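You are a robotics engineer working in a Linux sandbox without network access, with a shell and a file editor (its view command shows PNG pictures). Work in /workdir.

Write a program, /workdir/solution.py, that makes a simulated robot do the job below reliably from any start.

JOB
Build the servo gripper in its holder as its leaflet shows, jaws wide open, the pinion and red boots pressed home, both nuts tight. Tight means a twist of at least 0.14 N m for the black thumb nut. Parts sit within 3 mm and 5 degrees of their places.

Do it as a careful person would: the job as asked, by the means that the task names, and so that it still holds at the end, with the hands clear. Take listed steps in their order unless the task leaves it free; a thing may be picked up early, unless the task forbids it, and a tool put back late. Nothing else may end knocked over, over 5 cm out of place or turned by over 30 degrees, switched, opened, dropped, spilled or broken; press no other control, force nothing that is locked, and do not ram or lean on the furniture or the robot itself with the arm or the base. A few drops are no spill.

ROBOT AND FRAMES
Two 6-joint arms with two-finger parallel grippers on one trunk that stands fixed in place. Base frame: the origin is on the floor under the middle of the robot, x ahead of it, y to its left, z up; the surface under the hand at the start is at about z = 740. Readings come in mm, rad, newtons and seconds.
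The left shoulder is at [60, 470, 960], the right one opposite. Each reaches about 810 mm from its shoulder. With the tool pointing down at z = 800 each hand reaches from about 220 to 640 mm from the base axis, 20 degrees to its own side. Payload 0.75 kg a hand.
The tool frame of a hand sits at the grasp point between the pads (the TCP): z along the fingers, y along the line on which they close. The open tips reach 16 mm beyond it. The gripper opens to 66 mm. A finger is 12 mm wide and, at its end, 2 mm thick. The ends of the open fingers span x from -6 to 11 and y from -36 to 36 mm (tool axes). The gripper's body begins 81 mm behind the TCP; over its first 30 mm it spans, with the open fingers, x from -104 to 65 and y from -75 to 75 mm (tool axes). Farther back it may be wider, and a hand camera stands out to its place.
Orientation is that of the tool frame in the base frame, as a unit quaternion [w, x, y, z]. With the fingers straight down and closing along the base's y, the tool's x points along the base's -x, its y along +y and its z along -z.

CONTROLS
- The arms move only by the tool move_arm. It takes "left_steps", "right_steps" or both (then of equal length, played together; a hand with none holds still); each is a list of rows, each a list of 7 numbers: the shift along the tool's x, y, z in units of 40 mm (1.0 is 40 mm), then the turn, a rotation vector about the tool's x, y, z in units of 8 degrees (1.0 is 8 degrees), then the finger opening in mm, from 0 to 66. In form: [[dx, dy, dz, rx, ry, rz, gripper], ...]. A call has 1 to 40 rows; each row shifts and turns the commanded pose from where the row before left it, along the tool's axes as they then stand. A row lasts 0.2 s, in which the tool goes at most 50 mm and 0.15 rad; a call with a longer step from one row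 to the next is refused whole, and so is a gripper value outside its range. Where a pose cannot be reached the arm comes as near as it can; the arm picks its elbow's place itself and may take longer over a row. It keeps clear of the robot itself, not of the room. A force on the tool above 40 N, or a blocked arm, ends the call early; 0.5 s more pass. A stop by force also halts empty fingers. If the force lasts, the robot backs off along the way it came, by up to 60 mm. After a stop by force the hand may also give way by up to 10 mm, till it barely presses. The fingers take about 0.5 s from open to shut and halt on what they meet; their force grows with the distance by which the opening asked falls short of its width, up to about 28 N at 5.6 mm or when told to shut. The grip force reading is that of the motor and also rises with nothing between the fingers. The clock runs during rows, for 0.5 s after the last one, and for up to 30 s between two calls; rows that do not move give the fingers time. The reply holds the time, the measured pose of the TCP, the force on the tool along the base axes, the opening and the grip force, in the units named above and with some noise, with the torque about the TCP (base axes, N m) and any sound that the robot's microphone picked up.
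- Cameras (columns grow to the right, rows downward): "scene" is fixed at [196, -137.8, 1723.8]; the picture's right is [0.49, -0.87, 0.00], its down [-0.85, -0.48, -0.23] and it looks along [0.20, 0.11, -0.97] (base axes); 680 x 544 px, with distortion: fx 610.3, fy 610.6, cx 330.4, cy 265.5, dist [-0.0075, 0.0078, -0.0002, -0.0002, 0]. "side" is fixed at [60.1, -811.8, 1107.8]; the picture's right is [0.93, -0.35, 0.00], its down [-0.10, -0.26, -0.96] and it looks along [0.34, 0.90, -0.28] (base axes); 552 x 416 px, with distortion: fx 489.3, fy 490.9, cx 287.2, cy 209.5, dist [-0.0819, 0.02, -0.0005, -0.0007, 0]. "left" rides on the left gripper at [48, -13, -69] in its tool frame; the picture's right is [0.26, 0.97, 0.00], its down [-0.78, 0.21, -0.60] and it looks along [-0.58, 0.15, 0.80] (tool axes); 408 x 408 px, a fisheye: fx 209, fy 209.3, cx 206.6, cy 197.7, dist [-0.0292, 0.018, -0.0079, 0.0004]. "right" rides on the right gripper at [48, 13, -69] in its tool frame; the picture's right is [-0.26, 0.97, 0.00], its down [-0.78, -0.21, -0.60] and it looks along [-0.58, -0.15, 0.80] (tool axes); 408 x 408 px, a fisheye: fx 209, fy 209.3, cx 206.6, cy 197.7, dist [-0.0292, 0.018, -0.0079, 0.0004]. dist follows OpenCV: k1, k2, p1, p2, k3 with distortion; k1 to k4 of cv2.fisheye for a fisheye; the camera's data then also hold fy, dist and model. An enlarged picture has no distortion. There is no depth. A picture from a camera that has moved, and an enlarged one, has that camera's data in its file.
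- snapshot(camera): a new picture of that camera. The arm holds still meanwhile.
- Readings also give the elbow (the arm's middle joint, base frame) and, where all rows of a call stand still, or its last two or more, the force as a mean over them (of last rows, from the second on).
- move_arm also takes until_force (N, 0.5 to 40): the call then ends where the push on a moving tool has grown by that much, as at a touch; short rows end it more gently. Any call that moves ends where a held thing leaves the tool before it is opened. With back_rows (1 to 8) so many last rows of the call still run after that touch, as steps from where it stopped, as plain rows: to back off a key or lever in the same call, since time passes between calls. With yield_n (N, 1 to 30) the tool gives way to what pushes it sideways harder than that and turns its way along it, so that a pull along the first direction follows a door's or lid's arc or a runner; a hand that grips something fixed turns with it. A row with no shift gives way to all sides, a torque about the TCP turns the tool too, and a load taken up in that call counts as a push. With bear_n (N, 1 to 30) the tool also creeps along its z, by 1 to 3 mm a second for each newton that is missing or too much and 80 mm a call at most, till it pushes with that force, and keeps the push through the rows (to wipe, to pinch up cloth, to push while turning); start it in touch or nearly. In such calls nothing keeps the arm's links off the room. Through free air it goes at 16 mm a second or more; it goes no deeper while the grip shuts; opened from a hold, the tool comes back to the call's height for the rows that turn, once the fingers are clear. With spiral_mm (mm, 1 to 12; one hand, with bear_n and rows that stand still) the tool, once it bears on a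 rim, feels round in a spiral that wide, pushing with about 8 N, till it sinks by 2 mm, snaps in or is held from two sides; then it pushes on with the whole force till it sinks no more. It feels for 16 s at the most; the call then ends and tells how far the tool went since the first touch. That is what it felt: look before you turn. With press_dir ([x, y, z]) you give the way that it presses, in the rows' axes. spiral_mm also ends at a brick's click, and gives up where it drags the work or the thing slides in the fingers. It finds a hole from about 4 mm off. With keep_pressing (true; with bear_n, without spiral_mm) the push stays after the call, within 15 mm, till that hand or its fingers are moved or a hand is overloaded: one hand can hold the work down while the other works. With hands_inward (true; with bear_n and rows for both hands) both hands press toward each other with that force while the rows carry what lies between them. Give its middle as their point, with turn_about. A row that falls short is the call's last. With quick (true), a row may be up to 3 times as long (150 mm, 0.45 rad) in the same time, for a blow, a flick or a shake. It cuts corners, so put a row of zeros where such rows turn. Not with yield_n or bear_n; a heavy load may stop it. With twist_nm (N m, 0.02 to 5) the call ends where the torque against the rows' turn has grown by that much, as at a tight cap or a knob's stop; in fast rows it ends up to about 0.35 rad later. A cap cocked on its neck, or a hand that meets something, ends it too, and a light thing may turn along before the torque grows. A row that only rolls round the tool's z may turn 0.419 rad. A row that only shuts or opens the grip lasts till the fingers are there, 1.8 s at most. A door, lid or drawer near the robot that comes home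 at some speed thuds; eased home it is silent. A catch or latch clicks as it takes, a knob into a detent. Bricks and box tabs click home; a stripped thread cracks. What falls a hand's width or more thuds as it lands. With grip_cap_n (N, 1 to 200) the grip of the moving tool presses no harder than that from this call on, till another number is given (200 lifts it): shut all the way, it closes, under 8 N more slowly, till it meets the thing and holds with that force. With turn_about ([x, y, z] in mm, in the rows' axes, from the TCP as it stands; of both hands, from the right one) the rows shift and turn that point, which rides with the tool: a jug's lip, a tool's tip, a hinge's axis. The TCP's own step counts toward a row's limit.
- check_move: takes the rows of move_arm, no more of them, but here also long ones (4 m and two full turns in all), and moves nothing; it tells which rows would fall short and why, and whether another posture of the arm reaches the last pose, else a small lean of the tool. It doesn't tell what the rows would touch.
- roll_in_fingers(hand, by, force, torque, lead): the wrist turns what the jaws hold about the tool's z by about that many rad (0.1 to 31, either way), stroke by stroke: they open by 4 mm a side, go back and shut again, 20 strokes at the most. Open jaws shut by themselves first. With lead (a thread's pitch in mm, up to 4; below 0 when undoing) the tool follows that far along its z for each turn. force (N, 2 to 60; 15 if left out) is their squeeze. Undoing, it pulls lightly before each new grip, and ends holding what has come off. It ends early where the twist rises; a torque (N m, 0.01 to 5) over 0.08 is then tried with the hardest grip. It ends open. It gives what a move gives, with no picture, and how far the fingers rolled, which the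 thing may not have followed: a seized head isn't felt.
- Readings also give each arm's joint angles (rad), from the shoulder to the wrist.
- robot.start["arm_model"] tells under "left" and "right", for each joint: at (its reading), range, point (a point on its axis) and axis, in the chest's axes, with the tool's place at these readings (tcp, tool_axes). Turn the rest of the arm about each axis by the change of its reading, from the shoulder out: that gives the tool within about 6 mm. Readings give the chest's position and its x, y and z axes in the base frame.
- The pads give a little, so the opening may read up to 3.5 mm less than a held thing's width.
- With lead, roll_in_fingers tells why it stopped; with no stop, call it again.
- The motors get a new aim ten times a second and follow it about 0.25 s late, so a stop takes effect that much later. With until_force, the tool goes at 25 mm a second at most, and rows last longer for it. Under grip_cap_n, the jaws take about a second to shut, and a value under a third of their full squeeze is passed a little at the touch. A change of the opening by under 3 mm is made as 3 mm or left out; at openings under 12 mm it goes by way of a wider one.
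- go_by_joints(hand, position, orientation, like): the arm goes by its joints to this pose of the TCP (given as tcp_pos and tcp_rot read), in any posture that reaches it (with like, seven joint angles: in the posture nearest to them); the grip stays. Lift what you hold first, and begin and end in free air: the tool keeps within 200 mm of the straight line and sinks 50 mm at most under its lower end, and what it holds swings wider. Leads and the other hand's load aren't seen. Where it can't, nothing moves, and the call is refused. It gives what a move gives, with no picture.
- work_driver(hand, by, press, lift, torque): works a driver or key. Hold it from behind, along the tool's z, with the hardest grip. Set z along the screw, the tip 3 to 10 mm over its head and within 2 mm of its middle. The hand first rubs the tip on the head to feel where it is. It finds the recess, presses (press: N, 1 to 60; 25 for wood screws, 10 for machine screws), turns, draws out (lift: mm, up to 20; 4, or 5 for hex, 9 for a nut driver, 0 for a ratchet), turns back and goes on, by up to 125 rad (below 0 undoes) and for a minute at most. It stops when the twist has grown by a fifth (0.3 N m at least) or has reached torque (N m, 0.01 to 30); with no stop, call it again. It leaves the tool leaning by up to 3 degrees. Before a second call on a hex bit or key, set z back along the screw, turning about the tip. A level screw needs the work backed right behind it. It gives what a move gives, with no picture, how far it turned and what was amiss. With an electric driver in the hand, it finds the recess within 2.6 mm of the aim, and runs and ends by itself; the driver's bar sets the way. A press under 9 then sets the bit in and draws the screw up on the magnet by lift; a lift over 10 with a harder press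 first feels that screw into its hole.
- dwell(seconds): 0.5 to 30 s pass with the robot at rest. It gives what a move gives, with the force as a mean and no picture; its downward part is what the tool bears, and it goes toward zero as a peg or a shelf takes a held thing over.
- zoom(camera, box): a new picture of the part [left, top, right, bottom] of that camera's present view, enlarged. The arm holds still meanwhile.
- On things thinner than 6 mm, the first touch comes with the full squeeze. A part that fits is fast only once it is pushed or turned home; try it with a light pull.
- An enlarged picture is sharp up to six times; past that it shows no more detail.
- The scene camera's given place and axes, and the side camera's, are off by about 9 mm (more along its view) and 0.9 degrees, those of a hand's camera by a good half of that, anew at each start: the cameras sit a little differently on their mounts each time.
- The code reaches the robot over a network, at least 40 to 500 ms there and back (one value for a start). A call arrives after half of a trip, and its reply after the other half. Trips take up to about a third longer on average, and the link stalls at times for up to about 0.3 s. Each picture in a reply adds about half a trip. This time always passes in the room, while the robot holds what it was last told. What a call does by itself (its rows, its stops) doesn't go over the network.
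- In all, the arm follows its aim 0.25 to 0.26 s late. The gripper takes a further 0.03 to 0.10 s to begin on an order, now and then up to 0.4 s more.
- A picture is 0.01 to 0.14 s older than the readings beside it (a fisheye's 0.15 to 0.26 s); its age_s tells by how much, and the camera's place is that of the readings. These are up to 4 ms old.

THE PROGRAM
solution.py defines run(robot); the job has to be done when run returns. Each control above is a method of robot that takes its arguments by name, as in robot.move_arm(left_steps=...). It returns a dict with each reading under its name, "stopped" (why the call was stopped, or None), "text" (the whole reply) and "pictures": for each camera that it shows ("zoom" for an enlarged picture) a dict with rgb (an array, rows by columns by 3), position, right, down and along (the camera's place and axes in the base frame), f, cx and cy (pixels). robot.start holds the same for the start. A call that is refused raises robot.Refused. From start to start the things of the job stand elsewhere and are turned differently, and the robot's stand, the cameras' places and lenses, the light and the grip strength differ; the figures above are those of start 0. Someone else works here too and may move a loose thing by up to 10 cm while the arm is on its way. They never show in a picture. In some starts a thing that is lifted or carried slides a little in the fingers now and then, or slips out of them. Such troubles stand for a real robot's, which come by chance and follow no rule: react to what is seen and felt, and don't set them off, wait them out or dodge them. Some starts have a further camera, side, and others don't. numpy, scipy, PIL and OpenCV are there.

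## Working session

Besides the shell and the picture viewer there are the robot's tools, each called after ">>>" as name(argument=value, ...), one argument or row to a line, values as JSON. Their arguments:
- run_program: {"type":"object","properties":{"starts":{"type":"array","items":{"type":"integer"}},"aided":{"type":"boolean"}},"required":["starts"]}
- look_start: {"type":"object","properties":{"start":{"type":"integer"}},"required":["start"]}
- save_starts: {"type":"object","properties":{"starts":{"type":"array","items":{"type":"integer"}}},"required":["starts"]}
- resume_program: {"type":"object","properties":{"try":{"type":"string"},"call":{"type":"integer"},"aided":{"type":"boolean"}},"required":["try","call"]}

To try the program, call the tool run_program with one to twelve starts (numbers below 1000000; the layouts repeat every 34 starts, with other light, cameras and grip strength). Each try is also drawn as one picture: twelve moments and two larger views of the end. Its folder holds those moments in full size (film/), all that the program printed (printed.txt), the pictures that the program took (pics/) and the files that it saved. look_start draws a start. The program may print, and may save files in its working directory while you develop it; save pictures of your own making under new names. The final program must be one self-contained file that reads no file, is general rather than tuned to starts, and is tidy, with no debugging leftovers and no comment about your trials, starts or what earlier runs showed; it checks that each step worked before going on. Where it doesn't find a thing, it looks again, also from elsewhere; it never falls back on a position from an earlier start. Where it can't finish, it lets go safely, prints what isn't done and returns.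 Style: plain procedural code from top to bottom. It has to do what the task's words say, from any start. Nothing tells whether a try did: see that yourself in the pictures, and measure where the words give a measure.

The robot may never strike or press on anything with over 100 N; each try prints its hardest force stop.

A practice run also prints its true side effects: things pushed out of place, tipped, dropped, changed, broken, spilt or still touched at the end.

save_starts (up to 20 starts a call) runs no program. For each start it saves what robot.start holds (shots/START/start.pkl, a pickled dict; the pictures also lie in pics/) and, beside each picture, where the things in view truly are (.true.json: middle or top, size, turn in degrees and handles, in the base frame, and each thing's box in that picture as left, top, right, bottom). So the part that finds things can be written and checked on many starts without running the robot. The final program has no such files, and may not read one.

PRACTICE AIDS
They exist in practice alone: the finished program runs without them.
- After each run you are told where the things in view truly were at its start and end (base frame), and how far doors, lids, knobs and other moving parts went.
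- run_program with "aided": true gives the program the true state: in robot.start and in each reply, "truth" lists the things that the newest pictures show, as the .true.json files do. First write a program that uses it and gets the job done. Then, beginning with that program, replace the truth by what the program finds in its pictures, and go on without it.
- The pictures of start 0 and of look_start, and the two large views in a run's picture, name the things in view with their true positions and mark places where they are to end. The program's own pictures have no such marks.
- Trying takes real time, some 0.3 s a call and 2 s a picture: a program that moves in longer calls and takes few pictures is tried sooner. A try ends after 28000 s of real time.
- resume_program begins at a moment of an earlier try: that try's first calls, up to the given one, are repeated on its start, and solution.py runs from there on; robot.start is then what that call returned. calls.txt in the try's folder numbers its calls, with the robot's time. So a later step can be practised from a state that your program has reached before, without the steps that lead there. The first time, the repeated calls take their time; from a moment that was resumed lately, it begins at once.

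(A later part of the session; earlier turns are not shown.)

>>> run_program(
  starts=[357,395,397,399,402,391,383,385,387,376,378,381],
  aided=true,
)

```text
start 357: the program ran to its end; ended at 1804 s after 926 calls; force stops 0; side effects: none; picture: runs/051_start357/film.png
truly, at the start (base frame, mm): gripper servo middle [504.0, -93.0, 761.0], turned -35.0 degrees; guide plate middle [279.0, 49.0, 746.0], turned 179.0 degrees; gripper cover middle [419.0, 200.0, 744.0], turned 73.0 degrees; rack jaw middle [577.0, 39.0, 765.0], turned 83.0 degrees; rack jaw middle [385.0, 110.0, 765.0], turned -69.0 degrees; pinion middle [346.0, -39.0, 752.0], turned -55.0 degrees; finger boot middle [496.0, 147.0, 749.0], turned -116.0 degrees; black thumb nut middle [603.0, -91.0, 748.0], turned -37.0 degrees; finger boot middle [429.0, -135.0, 749.0], turned 83.0 degrees; black thumb nut middle [437.0, -72.0, 748.0], turned -37.0 degrees; yellow gear motor middle [405.0, -225.0, 751.0], turned -90.0 degrees; battery middle [328.0, -225.0, 747.0], turned -86.0 degrees; gripper housing middle [485.0, 45.0, 778.0], turned -90.0 degrees; battery middle [286.0, -225.0, 747.0], turned -93.0 degrees; rover wheel middle [406.0, -305.0, 771.0], turned 0.0 degrees; controller deck middle [546.0, -246.0, 750.0], turned -93.0 degrees
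truly, at the end (base frame, mm): gripper servo middle [485.0, 35.0, 769.0], turned -90.0 degrees; guide plate middle [485.0, 45.0, 792.0], turned -89.0 degrees; gripper cover middle [484.0, 45.0, 802.0], turned 90.0 degrees; rack jaw middle [479.0, 60.0, 814.0], turned 91.0 degrees; rack jaw middle [491.0, 31.0, 814.0], turned -89.0 degrees; pinion middle [485.0, 45.0, 798.0], turned -31.0 degrees; finger boot middle [486.0, 6.0, 831.0], turned 90.0 degrees; black thumb nut middle [452.0, 45.0, 814.0], turned -7.0 degrees; finger boot middle [485.0, 85.0, 831.0], turned 91.0 degrees; black thumb nut middle [518.0, 45.0, 814.0], turned -118.0 degrees; spacer sleeve middle [316.0, -470.0, 754.0], turned 90.0 degrees; spacer sleeve middle [310.0, -420.0, 754.0], turned 90.0 degrees; spacer sleeve middle [310.0, -520.0, 754.0], turned 90.0 degrees; bumper middle [303.0, -335.0, 749.0], turned -96.0 degrees; rover chassis middle [480.0, -470.0, 780.0], turned -90.0 degrees; rover wheel middle [406.0, -305.0, 771.0], turned 0.0 degrees
The gripper is built.

start 395: the program ran to its end; ended at 1219 s after 843 calls; force stops 0; side effects: none; picture: runs/051_start395/film.png
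truly, at the start (base frame, mm): gripper servo middle [530.0, -218.0, 761.0], turned -172.0 degrees; guide plate middle [575.0, 67.0, 746.0], turned 87.0 degrees; gripper cover middle [588.0, -143.0, 744.0], turned -29.0 degrees; rack jaw middle [345.0, -193.0, 765.0], turned -52.0 degrees; rack jaw middle [339.0, -94.0, 765.0], turned 94.0 degrees; pinion middle [388.0, -13.0, 752.0], turned -23.0 degrees; finger boot middle [482.0, 42.0, 749.0], turned -165.0 degrees; black thumb nut middle [391.0, 34.0, 748.0], turned 94.0 degrees; finger boot middle [279.0, -146.0, 749.0], turned 86.0 degrees; black thumb nut middle [432.0, -149.0, 748.0], turned 135.0 degrees; rover wheel middle [406.0, -405.0, 771.0], turned 0.0 degrees; yellow gear motor middle [405.0, -325.0, 751.0], turned -90.0 degrees; controller deck middle [546.0, -346.0, 750.0], turned -93.0 degrees; battery middle [328.0, -325.0, 747.0], turned -86.0 degrees; bumper middle [303.0, -435.0, 749.0], turned -96.0 degrees; rover chassis middle [480.0, -570.0, 780.0], turned -90.0 degrees
truly, at the end (base frame, mm): gripper servo middle [485.0, -65.0, 769.0], turned -90.0 degrees; guide plate middle [485.0, -55.0, 792.0], turned 91.0 degrees; gripper cover middle [484.0, -55.0, 802.0], turned -90.0 degrees; rack jaw middle [491.0, -70.0, 814.0], turned -89.0 degrees; rack jaw middle [479.0, -40.0, 814.0], turned 91.0 degrees; pinion middle [485.0, -55.0, 798.0], turned -15.0 degrees; finger boot middle [485.0, -15.0, 831.0], turned 91.0 degrees; black thumb nut middle [452.0, -55.0, 814.0], turned 169.0 degrees; finger boot middle [485.0, -95.0, 831.0], turned -89.0 degrees; black thumb nut middle [518.0, -55.0, 814.0], turned 158.0 degrees; bumper middle [303.0, -435.0, 749.0], turned -96.0 degrees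; spacer sleeve middle [310.0, -520.0, 754.0], turned 90.0 degrees; rover wheel middle [406.0, -405.0, 771.0], turned 0.0 degrees; spacer sleeve middle [316.0, -570.0, 754.0], turned 90.0 degrees; spacer sleeve middle [310.0, -620.0, 754.0], turned 90.0 degrees; battery middle [286.0, -325.0, 747.0], turned -93.0 degrees
The gripper is built.

start 397: the program ran to its end; ended at 1649 s after 963 calls; force stops 0; side effects: none; picture: runs/051_start397/film.png
truly, at the start (base frame, mm): gripper servo middle [569.0, -59.0, 761.0], turned 55.0 degrees; guide plate middle [493.0, 182.0, 746.0], turned -101.0 degrees; gripper cover middle [350.0, -139.0, 744.0], turned 52.0 degrees; rack jaw middle [363.0, -5.0, 765.0], turned 170.0 degrees; rack jaw middle [273.0, 135.0, 765.0], turned -63.0 degrees; pinion middle [447.0, -134.0, 752.0], turned -38.0 degrees; finger boot middle [577.0, 148.0, 749.0], turned -155.0 degrees; black thumb nut middle [307.0, 51.0, 748.0], turned 61.0 degrees; finger boot middle [372.0, 72.0, 749.0], turned -158.0 degrees; black thumb nut middle [404.0, -55.0, 748.0], turned 51.0 degrees; gripper housing middle [485.0, 45.0, 778.0], turned -90.0 degrees; battery middle [286.0, -225.0, 747.0], turned -93.0 degrees; battery middle [328.0, -225.0, 747.0], turned -86.0 degrees; yellow gear motor middle [405.0, -225.0, 751.0], turned -90.0 degrees; rover wheel middle [406.0, -305.0, 771.0], turned 0.0 degrees; bumper middle [303.0, -335.0, 749.0], turned -96.0 degrees
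truly, at the end (base frame, mm): gripper servo middle [485.0, 35.0, 769.0], turned -90.0 degrees; guide plate middle [485.0, 45.0, 792.0], turned -90.0 degrees; gripper cover middle [484.0, 45.0, 802.0], turned 89.0 degrees; rack jaw middle [491.0, 30.0, 814.0], turned -89.0 degrees; rack jaw middle [479.0, 60.0, 814.0], turned 90.0 degrees; pinion middle [485.0, 45.0, 798.0], turned 75.0 degrees; finger boot middle [485.0, 5.0, 831.0], turned -89.0 degrees; black thumb nut middle [518.0, 45.0, 814.0], turned -53.0 degrees; finger boot middle [485.0, 85.0, 831.0], turned 91.0 degrees; black thumb nut middle [452.0, 45.0, 814.0], turned 85.0 degrees; spacer sleeve middle [316.0, -470.0, 754.0], turned 90.0 degrees; spacer sleeve middle [310.0, -420.0, 754.0], turned 90.0 degrees; spacer sleeve middle [310.0, -520.0, 754.0], turned 90.0 degrees; bumper middle [303.0, -335.0, 749.0], turned -96.0 degrees; rover chassis middle [480.0, -470.0, 780.0], turned -90.0 degrees; rover wheel middle [406.0, -305.0, 771.0], turned 0.0 degrees
The gripper is built.

start 399: the program ran to its end; ended at 1248 s after 860 calls; force stops 0; side effects: none; picture: runs/051_start399/film.png
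truly, at the start (base frame, mm): gripper servo middle [410.0, 102.0, 761.0], turned -72.0 degrees; guide plate middle [532.0, 235.0, 746.0], turned 11.0 degrees; gripper cover middle [351.0, 12.0, 744.0], turned 61.0 degrees; rack jaw middle [420.0, 256.0, 765.0], turned -71.0 degrees; rack jaw middle [288.0, 168.0, 765.0], turned 37.0 degrees; pinion middle [389.0, -101.0, 752.0], turned 17.0 degrees; finger boot middle [446.0, -114.0, 749.0], turned -144.0 degrees; black thumb nut middle [387.0, 183.0, 748.0], turned 170.0 degrees; finger boot middle [362.0, 103.0, 749.0], turned 74.0 degrees; black thumb nut middle [346.0, 255.0, 748.0], turned 151.0 degrees; gripper housing middle [485.0, 95.0, 778.0], turned -90.0 degrees; battery middle [286.0, -175.0, 747.0], turned -93.0 degrees; battery middle [328.0, -175.0, 747.0], turned -86.0 degrees; yellow gear motor middle [405.0, -175.0, 751.0], turned -90.0 degrees; rover wheel middle [406.0, -255.0, 771.0], turned 0.0 degrees; bumper middle [303.0, -285.0, 749.0], turned -96.0 degrees
truly, at the end (base frame, mm): gripper servo middle [485.0, 84.0, 769.0], turned -90.0 degrees; guide plate middle [485.0, 95.0, 792.0], turned 90.0 degrees; gripper cover middle [484.0, 94.0, 802.0], turned 90.0 degrees; rack jaw middle [491.0, 80.0, 814.0], turned -89.0 degrees; rack jaw middle [479.0, 110.0, 814.0], turned 90.0 degrees; pinion middle [485.0, 94.0, 798.0], turned -14.0 degrees; finger boot middle [485.0, 135.0, 831.0], turned 90.0 degrees; black thumb nut middle [518.0, 95.0, 814.0], turned 130.0 degrees; finger boot middle [485.0, 55.0, 831.0], turned -89.0 degrees; black thumb nut middle [452.0, 95.0, 814.0], turned 169.0 degrees; spacer sleeve middle [310.0, -470.0, 754.0], turned 90.0 degrees; spacer sleeve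 middle [316.0, -420.0, 754.0], turned 90.0 degrees; spacer sleeve middle [310.0, -370.0, 754.0], turned 90.0 degrees; rover chassis middle [480.0, -420.0, 780.0], turned -90.0 degrees; bumper middle [303.0, -285.0, 749.0], turned -96.0 degrees; rover wheel middle [406.0, -255.0, 771.0], turned 0.0 degrees
The gripper is built.

start 402: the program ran to its end; ended at 1706 s after 1093 calls; force stops 0; side effects: none; picture: runs/051_start402/film.png
truly, at the start (base frame, mm): gripper servo middle [584.0, -175.0, 761.0], turned 54.0 degrees; guide plate middle [547.0, 135.0, 746.0], turned -10.0 degrees; gripper cover middle [437.0, -89.0, 744.0], turned -89.0 degrees; rack jaw middle [410.0, 22.0, 765.0], turned -156.0 degrees; rack jaw middle [325.0, 5.0, 765.0], turned 16.0 degrees; pinion middle [627.0, -36.0, 752.0], turned -167.0 degrees; finger boot middle [432.0, 131.0, 749.0], turned -174.0 degrees; black thumb nut middle [646.0, -93.0, 748.0], turned 94.0 degrees; finger boot middle [318.0, 156.0, 749.0], turned -127.0 degrees; black thumb nut middle [585.0, -99.0, 748.0], turned 35.0 degrees; battery middle [336.0, -275.0, 747.0], turned -93.0 degrees; battery middle [378.0, -275.0, 747.0], turned -86.0 degrees; yellow gear motor middle [455.0, -275.0, 751.0], turned -90.0 degrees; gripper housing middle [535.0, -5.0, 778.0], turned -90.0 degrees; rover wheel middle [456.0, -355.0, 771.0], turned 0.0 degrees; bumper middle [353.0, -385.0, 749.0], turned -96.0 degrees
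truly, at the end (base frame, mm): gripper servo middle [535.0, -15.0, 769.0], turned -90.0 degrees; guide plate middle [535.0, -5.0, 792.0], turned -90.0 degrees; gripper cover middle [534.0, -5.0, 802.0], turned -90.0 degrees; rack jaw middle [541.0, -19.0, 814.0], turned -90.0 degrees; rack jaw middle [529.0, 10.0, 814.0], turned 90.0 degrees; pinion middle [535.0, -5.0, 798.0], turned 148.0 degrees; finger boot middle [535.0, 35.0, 831.0], turned 91.0 degrees; black thumb nut middle [502.0, -5.0, 814.0], turned 51.0 degrees; finger boot middle [535.0, -44.0, 831.0], turned 90.0 degrees; black thumb nut middle [568.0, -5.0, 814.0], turned -47.0 degrees; spacer sleeve middle [360.0, -470.0, 754.0], turned 90.0 degrees; spacer sleeve middle [366.0, -520.0, 754.0], turned 90.0 degrees; bumper middle [353.0, -385.0, 749.0], turned -96.0 degrees; spacer sleeve middle [360.0, -570.0, 754.0], turned 90.0 degrees; rover wheel middle [456.0, -355.0, 771.0], turned 0.0 degrees; battery middle [336.0, -275.0, 747.0], turned -93.0 degrees
The gripper is built.

start 391: the program ran to its end; ended at 1406 s after 886 calls; force stops 0; side effects: none; picture: runs/051_start391/film.png
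truly, at the start (base frame, mm): gripper servo middle [504.0, -93.0, 761.0], turned -35.0 degrees; guide plate middle [279.0, 49.0, 746.0], turned 179.0 degrees; gripper cover middle [419.0, 200.0, 744.0], turned 73.0 degrees; rack jaw middle [577.0, 39.0, 765.0], turned 83.0 degrees; rack jaw middle [385.0, 110.0, 765.0], turned -69.0 degrees; pinion middle [346.0, -39.0, 752.0], turned -55.0 degrees; finger boot middle [496.0, 147.0, 749.0], turned -116.0 degrees; black thumb nut middle [603.0, -91.0, 748.0], turned -37.0 degrees; finger boot middle [429.0, -136.0, 749.0], turned 83.0 degrees; black thumb nut middle [437.0, -72.0, 748.0], turned -37.0 degrees; battery middle [328.0, -225.0, 747.0], turned -86.0 degrees; battery middle [286.0, -225.0, 747.0], turned -93.0 degrees; yellow gear motor middle [405.0, -225.0, 751.0], turned -90.0 degrees; rover wheel middle [406.0, -305.0, 771.0], turned 0.0 degrees; gripper housing middle [485.0, 45.0, 778.0], turned -90.0 degrees; bumper middle [303.0, -335.0, 749.0], turned -96.0 degrees
truly, at the end (base frame, mm): gripper servo middle [485.0, 35.0, 769.0], turned -90.0 degrees; guide plate middle [485.0, 45.0, 792.0], turned -90.0 degrees; gripper cover middle [484.0, 45.0, 802.0], turned 90.0 degrees; rack jaw middle [479.0, 59.0, 814.0], turned 91.0 degrees; rack jaw middle [491.0, 30.0, 814.0], turned -89.0 degrees; pinion middle [485.0, 45.0, 798.0], turned -136.0 degrees; finger boot middle [486.0, 5.0, 831.0], turned 91.0 degrees; black thumb nut middle [452.0, 45.0, 814.0], turned -89.0 degrees; finger boot middle [485.0, 85.0, 831.0], turned 91.0 degrees; black thumb nut middle [518.0, 45.0, 814.0], turned -121.0 degrees; spacer sleeve middle [316.0, -470.0, 754.0], turned 90.0 degrees; spacer sleeve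 middle [310.0, -420.0, 754.0], turned 90.0 degrees; spacer sleeve middle [310.0, -520.0, 754.0], turned 90.0 degrees; bumper middle [303.0, -335.0, 749.0], turned -96.0 degrees; rover chassis middle [480.0, -470.0, 780.0], turned -90.0 degrees; rover wheel middle [406.0, -305.0, 771.0], turned 0.0 degrees
The gripper is built.

start 383: the program ran to its end; ended at 1301 s after 823 calls; force stops 0; side effects: none; picture: runs/051_start383/film.png
truly, at the start (base frame, mm): gripper servo middle [579.0, -124.0, 761.0], turned -145.0 degrees; guide plate middle [544.0, 72.0, 746.0], turned 151.0 degrees; gripper cover middle [495.0, -210.0, 744.0], turned -172.0 degrees; rack jaw middle [375.0, -97.0, 765.0], turned -10.0 degrees; rack jaw middle [386.0, -223.0, 765.0], turned -54.0 degrees; pinion middle [279.0, 22.0, 752.0], turned 161.0 degrees; finger boot middle [350.0, -40.0, 749.0], turned -122.0 degrees; black thumb nut middle [302.0, -113.0, 748.0], turned 18.0 degrees; finger boot middle [337.0, 51.0, 749.0], turned 146.0 degrees; black thumb nut middle [255.0, -61.0, 748.0], turned 167.0 degrees; gripper housing middle [485.0, -55.0, 778.0], turned -90.0 degrees; yellow gear motor middle [405.0, -325.0, 751.0], turned -90.0 degrees; battery middle [328.0, -325.0, 747.0], turned -86.0 degrees; rover wheel middle [406.0, -405.0, 771.0], turned 0.0 degrees; battery middle [286.0, -325.0, 747.0], turned -93.0 degrees; bumper middle [303.0, -435.0, 749.0], turned -96.0 degrees
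truly, at the end (base frame, mm): gripper servo middle [485.0, -65.0, 769.0], turned -90.0 degrees; guide plate middle [485.0, -55.0, 792.0], turned 91.0 degrees; gripper cover middle [485.0, -55.0, 802.0], turned 90.0 degrees; rack jaw middle [492.0, -70.0, 814.0], turned -89.0 degrees; rack jaw middle [479.0, -41.0, 814.0], turned 91.0 degrees; pinion middle [485.0, -55.0, 798.0], turned 105.0 degrees; finger boot middle [486.0, -95.0, 831.0], turned 91.0 degrees; black thumb nut middle [518.0, -55.0, 814.0], turned -135.0 degrees; finger boot middle [484.0, -16.0, 831.0], turned 91.0 degrees; black thumb nut middle [452.0, -55.0, 814.0], turned 99.0 degrees; bumper middle [303.0, -435.0, 749.0], turned -96.0 degrees; spacer sleeve middle [310.0, -520.0, 754.0], turned 90.0 degrees; rover wheel middle [406.0, -405.0, 771.0], turned 0.0 degrees; spacer sleeve middle [316.0, -570.0, 754.0], turned 90.0 degrees; spacer sleeve middle [310.0, -620.0, 754.0], turned 90.0 degrees; battery middle [286.0, -325.0, 747.0], turned -93.0 degrees
The gripper is built.

start 385: the program ran to its end; ended at 3120 s after 2496 calls; force stops 0; side effects: none; picture: runs/051_start385/film.png
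truly, at the start (base frame, mm): gripper servo middle [588.0, 18.0, 761.0], turned -37.0 degrees; guide plate middle [525.0, 187.0, 746.0], turned -88.0 degrees; gripper cover middle [407.0, -147.0, 744.0], turned -165.0 degrees; rack jaw middle [359.0, 139.0, 765.0], turned 172.0 degrees; rack jaw middle [318.0, 67.0, 765.0], turned -32.0 degrees; pinion middle [488.0, -68.0, 752.0], turned 6.0 degrees; finger boot middle [265.0, -53.0, 749.0], turned 171.0 degrees; black thumb nut middle [352.0, 5.0, 748.0], turned 51.0 degrees; finger boot middle [590.0, 100.0, 749.0], turned -159.0 degrees; black thumb nut middle [338.0, -88.0, 748.0], turned -105.0 degrees; battery middle [328.0, -225.0, 747.0], turned -86.0 degrees; battery middle [286.0, -225.0, 747.0], turned -93.0 degrees; yellow gear motor middle [405.0, -225.0, 751.0], turned -90.0 degrees; rover wheel middle [406.0, -305.0, 771.0], turned 0.0 degrees; bumper middle [303.0, -335.0, 749.0], turned -96.0 degrees; gripper housing middle [485.0, 45.0, 778.0], turned -90.0 degrees
truly, at the end (base frame, mm): gripper servo middle [398.0, 32.0, 761.0], turned -90.0 degrees; guide plate middle [525.0, 187.0, 746.0], turned -88.0 degrees; gripper cover middle [407.0, -147.0, 744.0], turned -165.0 degrees; rack jaw middle [359.0, 139.0, 765.0], turned 172.0 degrees; rack jaw middle [318.0, 67.0, 765.0], turned -32.0 degrees; pinion middle [488.0, -68.0, 752.0], turned 6.0 degrees; finger boot middle [265.0, -53.0, 749.0], turned 171.0 degrees; black thumb nut middle [352.0, 5.0, 748.0], turned 51.0 degrees; finger boot middle [590.0, 100.0, 749.0], turned -159.0 degrees; black thumb nut middle [338.0, -88.0, 748.0], turned -105.0 degrees; spacer sleeve middle [316.0, -470.0, 754.0], turned 90.0 degrees; spacer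 sleeve middle [310.0, -520.0, 754.0], turned 90.0 degrees; spacer sleeve middle [310.0, -420.0, 754.0], turned 90.0 degrees; bumper middle [303.0, -335.0, 749.0], turned -96.0 degrees; rover chassis middle [480.0, -470.0, 780.0], turned -90.0 degrees; rover wheel middle [406.0, -305.0, 771.0], turned 0.0 degrees
not built in: servo, plate, pinion, rack, rack, cover, nut, nut, boot, boot

start 387: the program ran to its end; ended at 1408 s after 813 calls; force stops 0; side effects: none; picture: runs/051_start387/film.png
truly, at the start (base frame, mm): gripper servo middle [335.0, -252.0, 761.0], turned -72.0 degrees; guide plate middle [449.0, 81.0, 746.0], turned -98.0 degrees; gripper cover middle [569.0, -225.0, 744.0], turned -67.0 degrees; rack jaw middle [550.0, 50.0, 765.0], turned 174.0 degrees; rack jaw middle [291.0, 48.0, 765.0], turned 8.0 degrees; pinion middle [333.0, -69.0, 752.0], turned -17.0 degrees; finger boot middle [343.0, -139.0, 749.0], turned 179.0 degrees; black thumb nut middle [591.0, -104.0, 748.0], turned -140.0 degrees; finger boot middle [287.0, -47.0, 749.0], turned 153.0 degrees; black thumb nut middle [458.0, -268.0, 748.0], turned -179.0 degrees; yellow gear motor middle [405.0, -325.0, 751.0], turned -90.0 degrees; battery middle [328.0, -325.0, 747.0], turned -86.0 degrees; rover wheel middle [406.0, -405.0, 771.0], turned 0.0 degrees; battery middle [286.0, -325.0, 747.0], turned -93.0 degrees; bumper middle [303.0, -435.0, 749.0], turned -96.0 degrees; gripper housing middle [485.0, -55.0, 778.0], turned -90.0 degrees
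truly, at the end (base frame, mm): gripper servo middle [485.0, -65.0, 769.0], turned -90.0 degrees; guide plate middle [485.0, -55.0, 792.0], turned -90.0 degrees; gripper cover middle [484.0, -55.0, 802.0], turned -90.0 degrees; rack jaw middle [479.0, -41.0, 814.0], turned 90.0 degrees; rack jaw middle [491.0, -70.0, 814.0], turned -90.0 degrees; pinion middle [485.0, -55.0, 798.0], turned -29.0 degrees; finger boot middle [484.0, -16.0, 831.0], turned -90.0 degrees; black thumb nut middle [452.0, -55.0, 814.0], turned 134.0 degrees; finger boot middle [485.0, -95.0, 831.0], turned -90.0 degrees; black thumb nut middle [518.0, -55.0, 814.0], turned -74.0 degrees; bumper middle [303.0, -435.0, 749.0], turned -96.0 degrees; spacer sleeve middle [310.0, -520.0, 754.0], turned 90.0 degrees; rover wheel middle [406.0, -405.0, 771.0], turned 0.0 degrees; spacer sleeve middle [316.0, -570.0, 754.0], turned 90.0 degrees; spacer sleeve middle [310.0, -620.0, 754.0], turned 90.0 degrees; battery middle [286.0, -325.0, 747.0], turned -93.0 degrees
The gripper is built.

start 376: the program ran to its end; ended at 1624 s after 1072 calls; force stops 0; side effects: none; picture: runs/051_start376/film.png
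truly, at the start (base frame, mm): gripper servo middle [377.0, -57.0, 761.0], turned -120.0 degrees; guide plate middle [494.0, 130.0, 746.0], turned -96.0 degrees; gripper cover middle [440.0, -165.0, 744.0], turned -132.0 degrees; rack jaw middle [359.0, 136.0, 765.0], turned 73.0 degrees; rack jaw middle [289.0, 196.0, 765.0], turned -169.0 degrees; pinion middle [356.0, -218.0, 752.0], turned -147.0 degrees; finger boot middle [287.0, 3.0, 749.0], turned 113.0 degrees; black thumb nut middle [521.0, -109.0, 748.0], turned -80.0 degrees; finger boot middle [399.0, 72.0, 749.0], turned -171.0 degrees; black thumb nut middle [312.0, 58.0, 748.0], turned -32.0 degrees; battery middle [286.0, -275.0, 747.0], turned -93.0 degrees; battery middle [328.0, -275.0, 747.0], turned -86.0 degrees; gripper housing middle [485.0, -5.0, 778.0], turned -90.0 degrees; yellow gear motor middle [405.0, -275.0, 751.0], turned -90.0 degrees; rover wheel middle [406.0, -355.0, 771.0], turned 0.0 degrees; bumper middle [303.0, -385.0, 749.0], turned -96.0 degrees
truly, at the end (base frame, mm): gripper servo middle [485.0, -14.0, 769.0], turned -90.0 degrees; guide plate middle [485.0, -4.0, 792.0], turned -90.0 degrees; gripper cover middle [484.0, -4.0, 802.0], turned -90.0 degrees; rack jaw middle [479.0, 11.0, 814.0], turned 90.0 degrees; rack jaw middle [491.0, -19.0, 814.0], turned -90.0 degrees; pinion middle [485.0, -4.0, 798.0], turned -15.0 degrees; finger boot middle [485.0, -44.0, 831.0], turned -90.0 degrees; black thumb nut middle [452.0, -4.0, 814.0], turned -91.0 degrees; finger boot middle [485.0, 36.0, 831.0], turned -90.0 degrees; black thumb nut middle [518.0, -4.0, 814.0], turned -130.0 degrees; spacer sleeve middle [310.0, -470.0, 754.0], turned 90.0 degrees; spacer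 sleeve middle [316.0, -520.0, 754.0], turned 90.0 degrees; bumper middle [303.0, -385.0, 749.0], turned -96.0 degrees; spacer sleeve middle [310.0, -570.0, 754.0], turned 90.0 degrees; rover wheel middle [406.0, -355.0, 771.0], turned 0.0 degrees; rover chassis middle [480.0, -520.0, 780.0], turned -90.0 degrees
The gripper is built.

start 378: the program ran to its end; ended at 1955 s after 1207 calls; force stops 0; side effects: none; picture: runs/051_start378/film.png
truly, at the start (base frame, mm): gripper servo middle [351.0, -175.0, 761.0], turned -81.0 degrees; guide plate middle [561.0, 111.0, 746.0], turned 19.0 degrees; gripper cover middle [561.0, -126.0, 744.0], turned -41.0 degrees; rack jaw middle [412.0, -67.0, 765.0], turned 21.0 degrees; rack jaw middle [366.0, 22.0, 765.0], turned -112.0 degrees; pinion middle [470.0, -214.0, 752.0], turned -145.0 degrees; finger boot middle [459.0, 127.0, 749.0], turned 67.0 degrees; black thumb nut middle [335.0, -107.0, 748.0], turned -160.0 degrees; finger boot middle [317.0, 101.0, 749.0], turned 92.0 degrees; black thumb nut middle [641.0, -72.0, 748.0], turned 122.0 degrees; battery middle [336.0, -275.0, 747.0], turned -93.0 degrees; battery middle [378.0, -275.0, 747.0], turned -86.0 degrees; gripper housing middle [535.0, -5.0, 778.0], turned -90.0 degrees; yellow gear motor middle [455.0, -275.0, 751.0], turned -90.0 degrees; rover wheel middle [456.0, -355.0, 771.0], turned 0.0 degrees; bumper middle [353.0, -385.0, 749.0], turned -96.0 degrees
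truly, at the end (base frame, mm): gripper servo middle [535.0, -15.0, 769.0], turned -90.0 degrees; guide plate middle [535.0, -5.0, 792.0], turned -90.0 degrees; gripper cover middle [534.0, -6.0, 802.0], turned -90.0 degrees; rack jaw middle [529.0, 9.0, 814.0], turned 90.0 degrees; rack jaw middle [541.0, -20.0, 814.0], turned -89.0 degrees; pinion middle [535.0, -5.0, 798.0], turned -14.0 degrees; finger boot middle [534.0, 34.0, 831.0], turned 90.0 degrees; black thumb nut middle [502.0, -5.0, 814.0], turned -114.0 degrees; finger boot middle [535.0, -45.0, 831.0], turned -89.0 degrees; black thumb nut middle [568.0, -5.0, 814.0], turned 108.0 degrees; spacer sleeve middle [360.0, -470.0, 754.0], turned 90.0 degrees; spacer sleeve middle [366.0, -520.0, 754.0], turned 90.0 degrees; bumper middle [353.0, -385.0, 749.0], turned -96.0 degrees; spacer sleeve middle [360.0, -570.0, 754.0], turned 90.0 degrees; rover wheel middle [456.0, -355.0, 771.0], turned 0.0 degrees; battery middle [336.0, -275.0, 747.0], turned -93.0 degrees
The gripper is built.

start 381: the program ran to its end; ended at 1414 s after 990 calls; force stops 0; side effects: none; picture: runs/051_start381/film.png
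truly, at the start (base frame, mm): gripper servo middle [442.0, -216.0, 761.0], turned -120.0 degrees; guide plate middle [464.0, 88.0, 746.0], turned -159.0 degrees; gripper cover middle [328.0, -224.0, 744.0], turned -134.0 degrees; rack jaw middle [646.0, -13.0, 765.0], turned -75.0 degrees; rack jaw middle [345.0, 95.0, 765.0], turned -114.0 degrees; pinion middle [561.0, -228.0, 752.0], turned -68.0 degrees; finger boot middle [304.0, -43.0, 749.0], turned 79.0 degrees; black thumb nut middle [422.0, -93.0, 748.0], turned -108.0 degrees; finger boot middle [513.0, -165.0, 749.0], turned 31.0 degrees; black thumb nut middle [409.0, -4.0, 748.0], turned 36.0 degrees; yellow gear motor middle [455.0, -325.0, 751.0], turned -90.0 degrees; battery middle [378.0, -325.0, 747.0], turned -86.0 degrees; rover wheel middle [456.0, -405.0, 771.0], turned 0.0 degrees; battery middle [336.0, -325.0, 747.0], turned -93.0 degrees; bumper middle [353.0, -435.0, 749.0], turned -96.0 degrees; controller deck middle [596.0, -346.0, 750.0], turned -93.0 degrees
truly, at the end (base frame, mm): gripper servo middle [535.0, -65.0, 769.0], turned -90.0 degrees; guide plate middle [535.0, -55.0, 792.0], turned -90.0 degrees; gripper cover middle [534.0, -55.0, 802.0], turned 90.0 degrees; rack jaw middle [541.0, -70.0, 814.0], turned -90.0 degrees; rack jaw middle [529.0, -40.0, 814.0], turned 89.0 degrees; pinion middle [535.0, -55.0, 798.0], turned -29.0 degrees; finger boot middle [535.0, -95.0, 831.0], turned -91.0 degrees; black thumb nut middle [568.0, -55.0, 814.0], turned -91.0 degrees; finger boot middle [535.0, -15.0, 831.0], turned -90.0 degrees; black thumb nut middle [502.0, -55.0, 814.0], turned 105.0 degrees; bumper middle [353.0, -435.0, 749.0], turned -96.0 degrees;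 spacer sleeve middle [360.0, -520.0, 754.0], turned 90.0 degrees; spacer sleeve middle [366.0, -570.0, 754.0], turned 90.0 degrees; rover wheel middle [456.0, -405.0, 771.0], turned 0.0 degrees; spacer sleeve middle [360.0, -620.0, 754.0], turned 90.0 degrees; battery middle [336.0, -325.0, 747.0], turned -93.0 degrees
The gripper is built.
```

```bash
cd /workdir && head -c 5000 <(grep -vE " aim |sink |settle |examine|candidates" runs/051_start385/log.txt | cut -c1-170 | sed -n 1,150p); echo ....; grep -cE "peck" runs/051_start385/log.txt; grep -E "FAILED|SLIPPED|plan " runs/051_start385/log.txt | cut -c1-200 | head -30
```

```text
5 6 refine scene found 0.61 n 866 surprise 1.2 [1.4 5. 14.4 0.1 -0.1 0. ]
6 14 TRAVEL SHORT None (array([-0.79, -3.14, 12.26]), array([-0.02, -0.01, -0. ]))
7 14 refine left found 0.76 n 186 surprise 2.9 [-4.6 -5. -0.2 0.1 -0. 0.3]
8 14 refine left found 0.63 n 770 surprise 0.8 [4. -10.2 1.4 -1.7 0.4 1.4]
10 18 refine left found 0.59 n 714 surprise 0.1 [-0.4 -0.4 -0.1 -0.1 0.1 -0. ]
12 22 refine left found 0.61 n 708 surprise 0.4 [0.2 -1.1 0.6 -0.2 -0.2 0.2]
14 27 refine left found 0.61 n 649 surprise 0.1 [-0.3 -1.1 0.3 -0.2 0.1 0.1]
16 31 refine left found 0.59 n 731 surprise 0.2 [-0.6 -0.4 0.5 -0.1 0.2 0.1]
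18 35 refine left found 0.55 n 667 surprise 0.3 [-0.2 -0.9 0.3 -0.1 -0. 0.1]
18 35 calibrated left 6 [1.82 -0.22 0.23] [474.22 38.44 739.91 1.55] [0.53 -0.04 0.15 1.21 1.5 -0.96] [5.5 -2.4 -1.7 0.1 0.3 -0.1]
18 35 looseness 0.7
20 44 TRAVEL SHORT None (array([1.21, 5.37, 16.05]), array([0.03, -0.01, 0. ]))
21 44 refine right found 0.69 n 170 surprise 3.6 [9.2 2. -6.1 -0.4 -0.3 -0.3]
22 44 refine right found 0.50 n 737 surprise 3.8 [-1.3 -9.4 -3.1 1.8 0.4 0.9]
24 48 refine right found 0.55 n 758 surprise 1.1 [1.2 1.5 0.4 0.4 0.1 0. ]
26 52 refine right found 0.58 n 761 surprise 0.1 [0.7 0.3 -0.2 0.1 -0.1 -0.1]
28 57 refine right found 0.44 n 633 surprise 0.7 [0.1 -0.8 0.8 -0.3 0.1 0.1]
30 61 refine right found 0.53 n 688 surprise 0.7 [-0.2 -0.4 0.4 -0.1 -0.1 0.2]
32 65 refine right found 0.53 n 579 surprise 0.6 [-0.2 -0.2 0.3 0.1 0. 0.1]
32 65 calibrated right 6 [-5.27 -1.24 0.01] [482.99 44.65 739.85 1.57] [0.87 0.05 -0.08 -1.57 -1.54 1.17] [0.9 4.2 10.5 0.2 -0.3 -0. ]
32 65 looseness 0.9138906927309354
35 72 refine scene found 0.61 n 866 surprise 0.1 [-0.1 0.1 -0. 0. -0. -0. ]
50 88 TRAVEL SHORT None (array([0.46, 9.05, 10.97]), array([0.03, -0.01, -0. ]))
53 91 cross boot 2 [('3.70', array([251.4, -54.3, 749.1, 122.6, -9.8, 122.4])), ('3.30', array([274.9, -58.2, 749.2, -7.2, -89.9, -7.2])), ('2.28', array([265.4, -41. , 7
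53 91 quarters boot ['2.71', '1.44', '2.23', '1.41']
56 102 TRAVEL SHORT None (array([1.19, -1.88, 13.05]), array([-0.02, -0.02, 0. ]))
59 105 cross boot 2 [('3.72', array([576.9, 95.8, 750. , -117.7, -20.7, -115.6])), ('3.29', array([598.1, 103.6, 748.3, 16. , -88.6, 15.8])), ('2.86', array([583.2, 111.3
59 105 quarters boot ['2.83', '1.91', '2.37', '2.01']
59 105 fixtures 650.0 [array([212., -44.])]
59 105 later servo (103, -28) 1.6
59 105 later plate (40, 142) 0.0
59 105 later pinion (3, -113) 0.0
59 105 later boot (105, 55) 0.7
59 105 SURVEY servo [-2.4 -1.1 -0.4] -0.4
59 105 SURVEY plate [-1.9 -0.7 -0.1] -0.1
59 105 SURVEY pinion [-2.1 -0.4 -0.1] 0.2
59 105 SURVEY rack [-2.3 0.2 -0.1] -0.2
59 105 SURVEY rack [-1.1 -1.2 -0.1] -0.5
59 105 SURVEY cover [-2.5 -0.1 -0.1] -0.3
59 105 SURVEY nut [-2.1 -0.6 -0.1] -0.0
59 105 SURVEY nut [-1.9 -0.1 -0.1] -6.0
59 105 SURVEY boot [-1.7 -3.2 -0.3] -0.1
59 105 SURVEY boot [-1.9 -0.2 -0.3] -1.2
59 105 plan servo part 1.6 seat 2.2 direct inf best 10.4 right build at [0. 0. 34.] z [0. 0.71 -0.71] x [-0. -0.71 -0.71] (1, array([395. , 30. , 739.6, 0. , 0. , 0. ]))
61 119 TRAVEL SHORT None (array([2.86, 3.61, 18.07]), array([0.02, -0.03, -0. ]))
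62 119 refine right found 0.61 n 292 surprise 0.2 [0.2 2. -0.3 -0.1 -0.1 -0.2]
62 119 part servo True [0.1 1.2 0. 0. 0. -0.2]
67 124 refine right found 0.63 n 275 surprise 0.6 [0.1 -0.6 -0.2 0.3 -0.1 0.2]
67 124 part servo True [-0.2 -0.3 0. 0. 0. 0.2]
68 126 gripped 38.7 40 [([587.0, 19.0, 761.0], -37.0, 0, [740.0, 783.0])]
68 126 slip [0. -1.1 -1.6 -0.1 -0.3 0.2]
70 128 in hand found 0.57 n 231 [-0.2 0.2 0.3 -0.1 -0.1 0.4]
73 133 in hand found 0.58 n 231 [0.1 -0. -0.1 -0. 0. -0. ]
78 139 opened [1.6 -0.2 0. ] [-1. 0. -2.]
81 142 refine right found 0.55 n 276 surprise 1.4 [-0.3 0.1 -0.1 0.4 0.3 -0.7]
81 142 part servo True [0.1 -0.5 0. 0. 0. -0.7]
85 148 refine scene found 0.61 n 866 surprise 0.0 [-0. 0. -0. -0. -0. -0.]
86 148 refine scene found 0.67 n 280 surprise 2.0 [0.8 2. 1.4 -0.1 -0. -0.4]
86 148 part servo True [0.5 0.9 0. 0. 0. -0.3]
86 148 fixtures 650.0 [array([212., -43.])]
86 148 later plate (41, 143) 0.0
86 148 later pinion (3, -112) 0.0
86 148 later boot (106, 56) 0.7
86 148 plan servo part 0.0 seat 2.2 direct 2.8 best 2.8 left build at [0. 0. 32.] z [-0. -0.26 -0.97] x [-0. -0.97 0.26] None
88 156 refine left found 0.78 n 239 surprise 0.6 [0.6 -1.1 0.9 0.1 0.1 0.1]
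88 156 part servo True [0.7 -1. 0. 0. 0. 0.1]
93 161 refine left found 0.72 n 256 surprise 0.5 [0. 0.1 -0.1 0.1 -0.3 -0.2]
93 161 part servo True [-0.1 0. 0. 0. 0. -0.2]
94 162 gripped 38.7 40 [([399.0, 32.0, 761.0], -1.0, 0, [740.0, 783.0])]
94 162 slip [-0.8 0.6 0.5 -0. 0.1 0.4]
96 164 in hand found 0.73 n 190 [0. 0.1 -0.2 0.3 -0. 0.6]
100 177 in hand found 0.68 n 185 [-0.2 -0.1 0.4 -0.6 -0.9 -0.4]
101 177 refine left found 0.66 n 341 surprise 0.8 [-0.5 -0.4 -0.4 0.1 0.1 -0.1]
103 179 in hand found 0.69 n 182 [-0.2 -0.1 0.3 -0.2 -0.1 -0.2]
104 179 refine left found 0.62 n 329 surprise 0.3 [-0.3 -0.1 0.1 0. 0. -0. ]
111 186 p....
330
59 105 plan servo part 1.6 seat 2.2 direct inf best 10.4 right build at [0. 0. 34.] z [0. 0.71 -0.71] x [-0. -0.71 -0.71] (1, array([395. , 30. , 739.6, 0. , 0. , 0. ]))
86 148 plan servo part 0.0 seat 2.2 direct 2.8 best 2.8 left build at [0. 0. 32.] z [-0. -0.26 -0.97] x [-0. -0.97 0.26] None
276 360 BUILD FAILED servo held [([486.0, 53.0, 795.0], 90.0, 2, [773.0, 818.0])]
299 402 plan servo part 0.0 seat 2.2 direct 2.4 best 2.4 left build at [0. 0. 32.] z [-0. -0.34 -0.94] x [-0. 0.94 -0.34] None
492 621 BUILD FAILED servo held [([484.0, 53.0, 796.0], 89.0, 3, [773.0, 819.0])]
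516 672 plan servo part 0.0 seat 3.0 direct 4.2 best 4.2 left build at [0. 0. 33.] z [-0. -0.57 -0.82] x [-0. -0.82 0.57] None
717 897 BUILD FAILED servo held [([486.0, 53.0, 800.0], 89.0, 0, [778.0, 821.0])]
741 941 plan servo part 0.0 seat 3.0 direct 5.2 best 5.2 left build at [0. 0. 32.] z [-0. -0.26 -0.97] x [-0. -0.97 0.26] None
921 1146 BUILD FAILED servo held [([489.0, 53.0, 802.0], 90.0, 1, [780.0, 824.0])]
945 1193 plan servo part 0.0 seat 3.0 direct 5.4 best 5.4 left build at [0. 0. 32.] z [-0. -0.34 -0.94] x [-0. 0.94 -0.34] None
1137 1416 BUILD FAILED servo held [([490.0, 52.0, 802.0], 90.0, 3, [780.0, 824.0])]
1161 1466 plan servo part 0.0 seat 3.0 direct 7.2 best 7.2 left build at [0. 0. 33.] z [-0. -0.57 -0.82] x [-0. -0.82 0.57] None
1331 1665 BUILD FAILED servo held [([485.0, 53.0, 801.0], 90.0, 0, [780.0, 822.0])]
1355 1709 plan servo part 0.0 seat 3.0 direct 8.2 best 7.6 right build at [0. 0. 27.] z [-0.17 0. -0.98] x [-0.98 0. 0.17] (1, array([260. , 15. , 738.5, 0. , 0. , -30. ]))
1383 1751 plan servo part 0.0 seat 3.0 direct 3.5 best 3.5 left build at [0. 0. 34.] z [-0. -0.64 -0.77] x [-0. 0.77 -0.64] None
1565 1952 BUILD FAILED servo held [([488.0, 52.0, 800.0], 90.0, 2, [778.0, 822.0])]
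1589 2000 plan servo part 0.0 seat 5.1 direct 6.1 best 6.1 left build at [0. 0. 34.] z [-0. -0.64 -0.77] x [-0. 0.77 -0.64] None
1776 2212 BUILD FAILED servo held [([485.0, 51.0, 797.0], 88.0, 2, [775.0, 819.0])]
1800 2260 plan servo part 0.0 seat 5.1 direct 8.2 best 8.2 left build at [0. 0. 32.] z [-0. -0.26 -0.97] x [-0. -0.97 0.26] None
2013 2494 BUILD FAILED servo held [([487.0, 49.0, 797.0], 90.0, 1, [775.0, 818.0])]
2037 2542 plan servo part 0.0 seat 5.2 direct 8.3 best 8.3 left build at [0. 0. 32.] z [-0. -0.34 -0.94] x [-0. 0.94 -0.34] None
2233 2763 BUILD FAILED servo held [([487.0, 54.0, 797.0], 90.0, 1, [776.0, 819.0])]
2257 2814 plan servo part 0.0 seat 5.2 direct 10.4 best 10.4 left build at [0. 0. 33.] z [-0. -0.57 -0.82] x [-0. -0.82 0.57] None
2448 3031 BUILD FAILED servo held [([487.0, 52.0, 798.0], 91.0, 1, [776.0, 820.0])]
2473 3080 plan servo part 0.0 seat 5.1 direct 11.2 best 9.3 right build at [0. 0. 28.] z [-0.34 0. -0.94] x [-0.94 0. 0.34] (1, array([395. , 30. , 738.3, 0. , 0. , -90. ]))
```

```bash
cd /workdir && head -3 runs/051_start385/log.txt | cut -c1-250; for d in runs/04[59]_* runs/05[01]_*; do grep -m1 "examine holder" $d/log.txt | python3 -c "
import sys,re
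l=sys.stdin.read()
m=re.findall(r\"\('([\d.]+)', array\(\[(.*?)\]\)\)\",l)
print('$d'[5:],[(s,round(float(a.split(',')[-1]))) for s,a in m[:2]], end=' | ')"; done; echo; cat src/c_models.py | sed -n 1,75p; ls runs/051_start385/dbg | head -18
```

```text
3 6 candidates holder [('0.93', array([481., 38.])), ('0.45', array([477., 67.])), ('0.37', array([689., -159.])), ('0.31', array([687., 5.]))]
4 6 examine holder False [('1.40', array([478.3, 39.1, 739.4, 0.1, -0.1, 88.7])), ('1.39', array([478.3, 39.1, 739.5, 0.1, 0.1, -91.3])), ('0.81', array([480.2, 30.9, 739.6, 0. , -0.1, -1.3]))]
5 6 refine scene found 0.61 n 866 surprise 1.2 [1.4 5. 14.4 0.1 -0.1 0. ]
045_start128 [('1.45', -92), ('1.35', 88)] | 045_start196 [('1.67', -88), ('1.59', 92)] | 045_start54 [('1.64', -90), ('1.49', 90)] | 045_start56 [('1.80', -90), ('1.66', 90)] | 045_start58 [('1.73', -90), ('1.59', 90)] | 045_start60 [('1.60', -90), ('1.54', 90)] | 045_start61 [('1.74', -90), ('1.63', 90)] | 045_start63 [('1.71', -90), ('1.61', 90)] | 045_start64 [('1.67', -91), ('1.53', 89)] | 045_start65 [('1.63', -91), ('1.54', 89)] | 045_start94 [('1.58', -90), ('1.52', 90)] | 045_start99 [('1.65', -90), ('1.59', 90)] | 049_start306 [('1.72', -91), ('1.63', 89)] | 049_start308 [('1.72', -90), ('1.59', 90)] | 049_start310 [('1.84', -90), ('1.69', 90)] | 049_start313 [('1.32', -90), ('1.21', 90)] | 049_start315 [('1.90', -90), ('1.75', 90)] | 049_start317 [('1.45', -90), ('1.35', 90)] | 049_start319 [('1.80', -89), ('1.66', 91)] | 049_start322 [('1.49', -90), ('1.37', 90)] | 049_start325 [('1.65', -90), ('1.56', 90)] | 049_start332 [('1.74', -91), ('1.62', 89)] | 049_start337 [('1.89', -90), ('1.75', 90)] | 049_start366 [('1.60', -89), ('1.53', 91)] | 050_start322 [('1.49', -90), ('1.37', 90)] | 050_start341 [('1.71',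 -90), ('1.60', 90)] | 050_start343 [('1.80', -90), ('1.67', 90)] | 050_start345 [('1.76', -90), ('1.61', 90)] | 050_start346 [('1.53', -91), ('1.43', 89)] | 050_start348 [('1.43', -89), ('1.34', 91)] | 050_start350 [('1.83', -90), ('1.67', 90)] | 050_start352 [('1.41', -89), ('1.35', 91)] | 050_start354 [('1.78', -90), ('1.65', 90)] | 050_start355 [('1.39', -90), ('1.31', 90)] | 050_start357 [('1.89', -90), ('1.75', 90)] | 050_start358 [('1.32', -91), ('1.17', 90)] | 051_start357 [('1.89', -90), ('1.75', 90)] | 051_start376 [('2.00', -90), ('1.85', 90)] | 051_start378 [('1.88', -90), ('1.72', 90)] | 051_start381 [('1.77', -90), ('1.68', 90)] | 051_start383 [('1.51', -90), ('1.34', 90)] | 051_start385 [('1.40', 89), ('1.39', -91)] | 051_start387 [('1.56', -90), ('1.42', 90)] | 051_start391 [('1.73', -91), ('1.64', 89)] | 051_start395 [('1.67', -90), ('1.53', 90)] | 051_start397 [('1.66', -90), ('1.58', 90)] | 051_start399 [('1.88', -90), ('1.73', 90)] | 051_start402 [('1.94', -91), ('1.77', 89)] | 
# ---------------------------------------------------------------------------
# The kit and the gripper. A part's frame has z up as it is built in, from its underside.
# ---------------------------------------------------------------------------

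SIDES = (-1, 1)
STUD_Y = 33.0
TOOTH = 2 * np.pi / 24


def mirrored(side, near, far):
    return sorted([side * near, side * far])


def housing_shape():
    """The origin is on the table under the servo's shaft."""
    pieces = [block(-42, -10.6, -42, 42, 4, 32.7), block(30.6, 42, -42, 42, 4, 32.7)]
    for side in SIDES:
        pieces += [block(-42, 42, *mirrored(side, 10.6, 42), 4, 32.7),
                   block(-42, 42, *mirrored(side, 27, 42), 32.7, 45),
                   cylinder(0, side * STUD_Y, 3, 45, 72.5, rims=())]
    marks = [circle(0, side * STUD_Y, 2.7, 72.7) for side in SIDES]
    marks.append(outline(rectangle(-10.6, 30.6, -10.6, 10.6), 32.7))
    return make_shape(pieces, marks, hidden=[block(-12, 32, -12, 12, 4, 7)])


def holder_shape():
    """The tray that the housing stands in, with a millimetre of play."""
    pieces = []
    for side in SIDES:
        pieces += [block(-48, 48, *mirrored(side, 43.3, 48), 0, 18),
                   block(*mirrored(side, 43.3, 48), -48, 48, 0, 18),
                   block(*mirrored(side, 48, 57.5), -47.7, 47.7, 0, 3)]
    return make_shape(pieces, [circle(side * 53.5, y, 3.7, 3.3) for side in SIDES for y in (-35.8, 35.8)])


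def servo_shape():
    pieces = [block(-19.75, 19.75, -9.85, 9.85, 0.3, 34.9), block(-26.7, 26.7, -8.9, 8.9, 25.1, 27.4),
              cylinder(-9.9, 0, 3, 35.9, 41.8, rims=())]
    holes = [circle(a * 24.1, b * 4.95, 1.8, 27.4) for a in SIDES for b in SIDES]
    return make_shape(pieces, holes + [circle(-9.9, 0, 3, 41.8)] * 3)


def plate_shape():
    pieces, marks = [rounded_slab(50, 42, 5, 0, 4)], [circle(0, 0, 7.4, 4)]
    for side in SIDES:
        pieces += [block(-50, 50, *mirrored(side, 20.4, 24.6), 4, 12),
                   block(*mirrored(side, 46.5, 50), -20.4, 20.4, 4, 10),
                   cylinder(0, side * STUD_Y, 8, 4, 12)]
        pieces += [block(*mirrored(end, 15, 46.5), *mirrored(side, 8.8, 11.2), 4, 5.5) for end in SIDES]
        marks.append(circle(0, side * STUD_Y, 3.3, 12))
    return make_shape(pieces, marks)


def pinion_shape():
    marks = [circle(0, 0, 5.2, 25.1)]
    for tooth in range(24):
        flanks = [[11.0, -1.0, 12.15], [13.15, -0.35, 12.15], [13.15, 0.35, 12.15], [11.0, 1.0, 12.15]]
        a, b, c, d = apply(turn_z(tooth * TOOTH), flanks)
        marks += [segment(a, b), segment(c, d)]
    pieces = [cylinder(0, 0, 6.12, 12.15, 24.2), cylinder(0, 0, 12.85, 4.3, 12.05, rims=())]
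    return make_shape(pieces, marks, hidden=[cylinder(0, 0, 6, 0, 4.3)])


def rack_shape():
    """The origin is under the post's middle; the bar runs along -x with its teeth toward -y."""
    pieces = [block(-6, 6, -8, 8, 0, 48.8), block(-56, 6, 12, 20, 0, 7.6), block(-6, 6, 8, 12, 2.5, 7.6)]
    return make_shape(pieces, [outline(rectangle(-4.8, 4.8, -6.8, 6.8), 50)])


def cover_shape():
    holes = [circle(0, 0, 6.5, 8)] + [circle(0, side * STUD_Y, 3.3, 8) for side in SIDES]
    return make_shape([rounded_slab(18, 42, 8, 0, 8)], holes)


def nut_shape():
0004_001_examine_holder_1.40.jpg
0005_002_refine.jpg
0007_003_refine.jpg
0008_004_refine.jpg
0010_005_refine.jpg
0012_006_refine.jpg
0014_007_refine.jpg
0016_008_refine.jpg
0018_009_refine.jpg
0021_010_refine.jpg
0022_011_refine.jpg
0024_012_refine.jpg
0026_013_refine.jpg
0028_014_refine.jpg
0030_015_refine.jpg
0032_016_refine.jpg
0035_017_refine.jpg
0036_018_examine_servo_1.77.jpg
```

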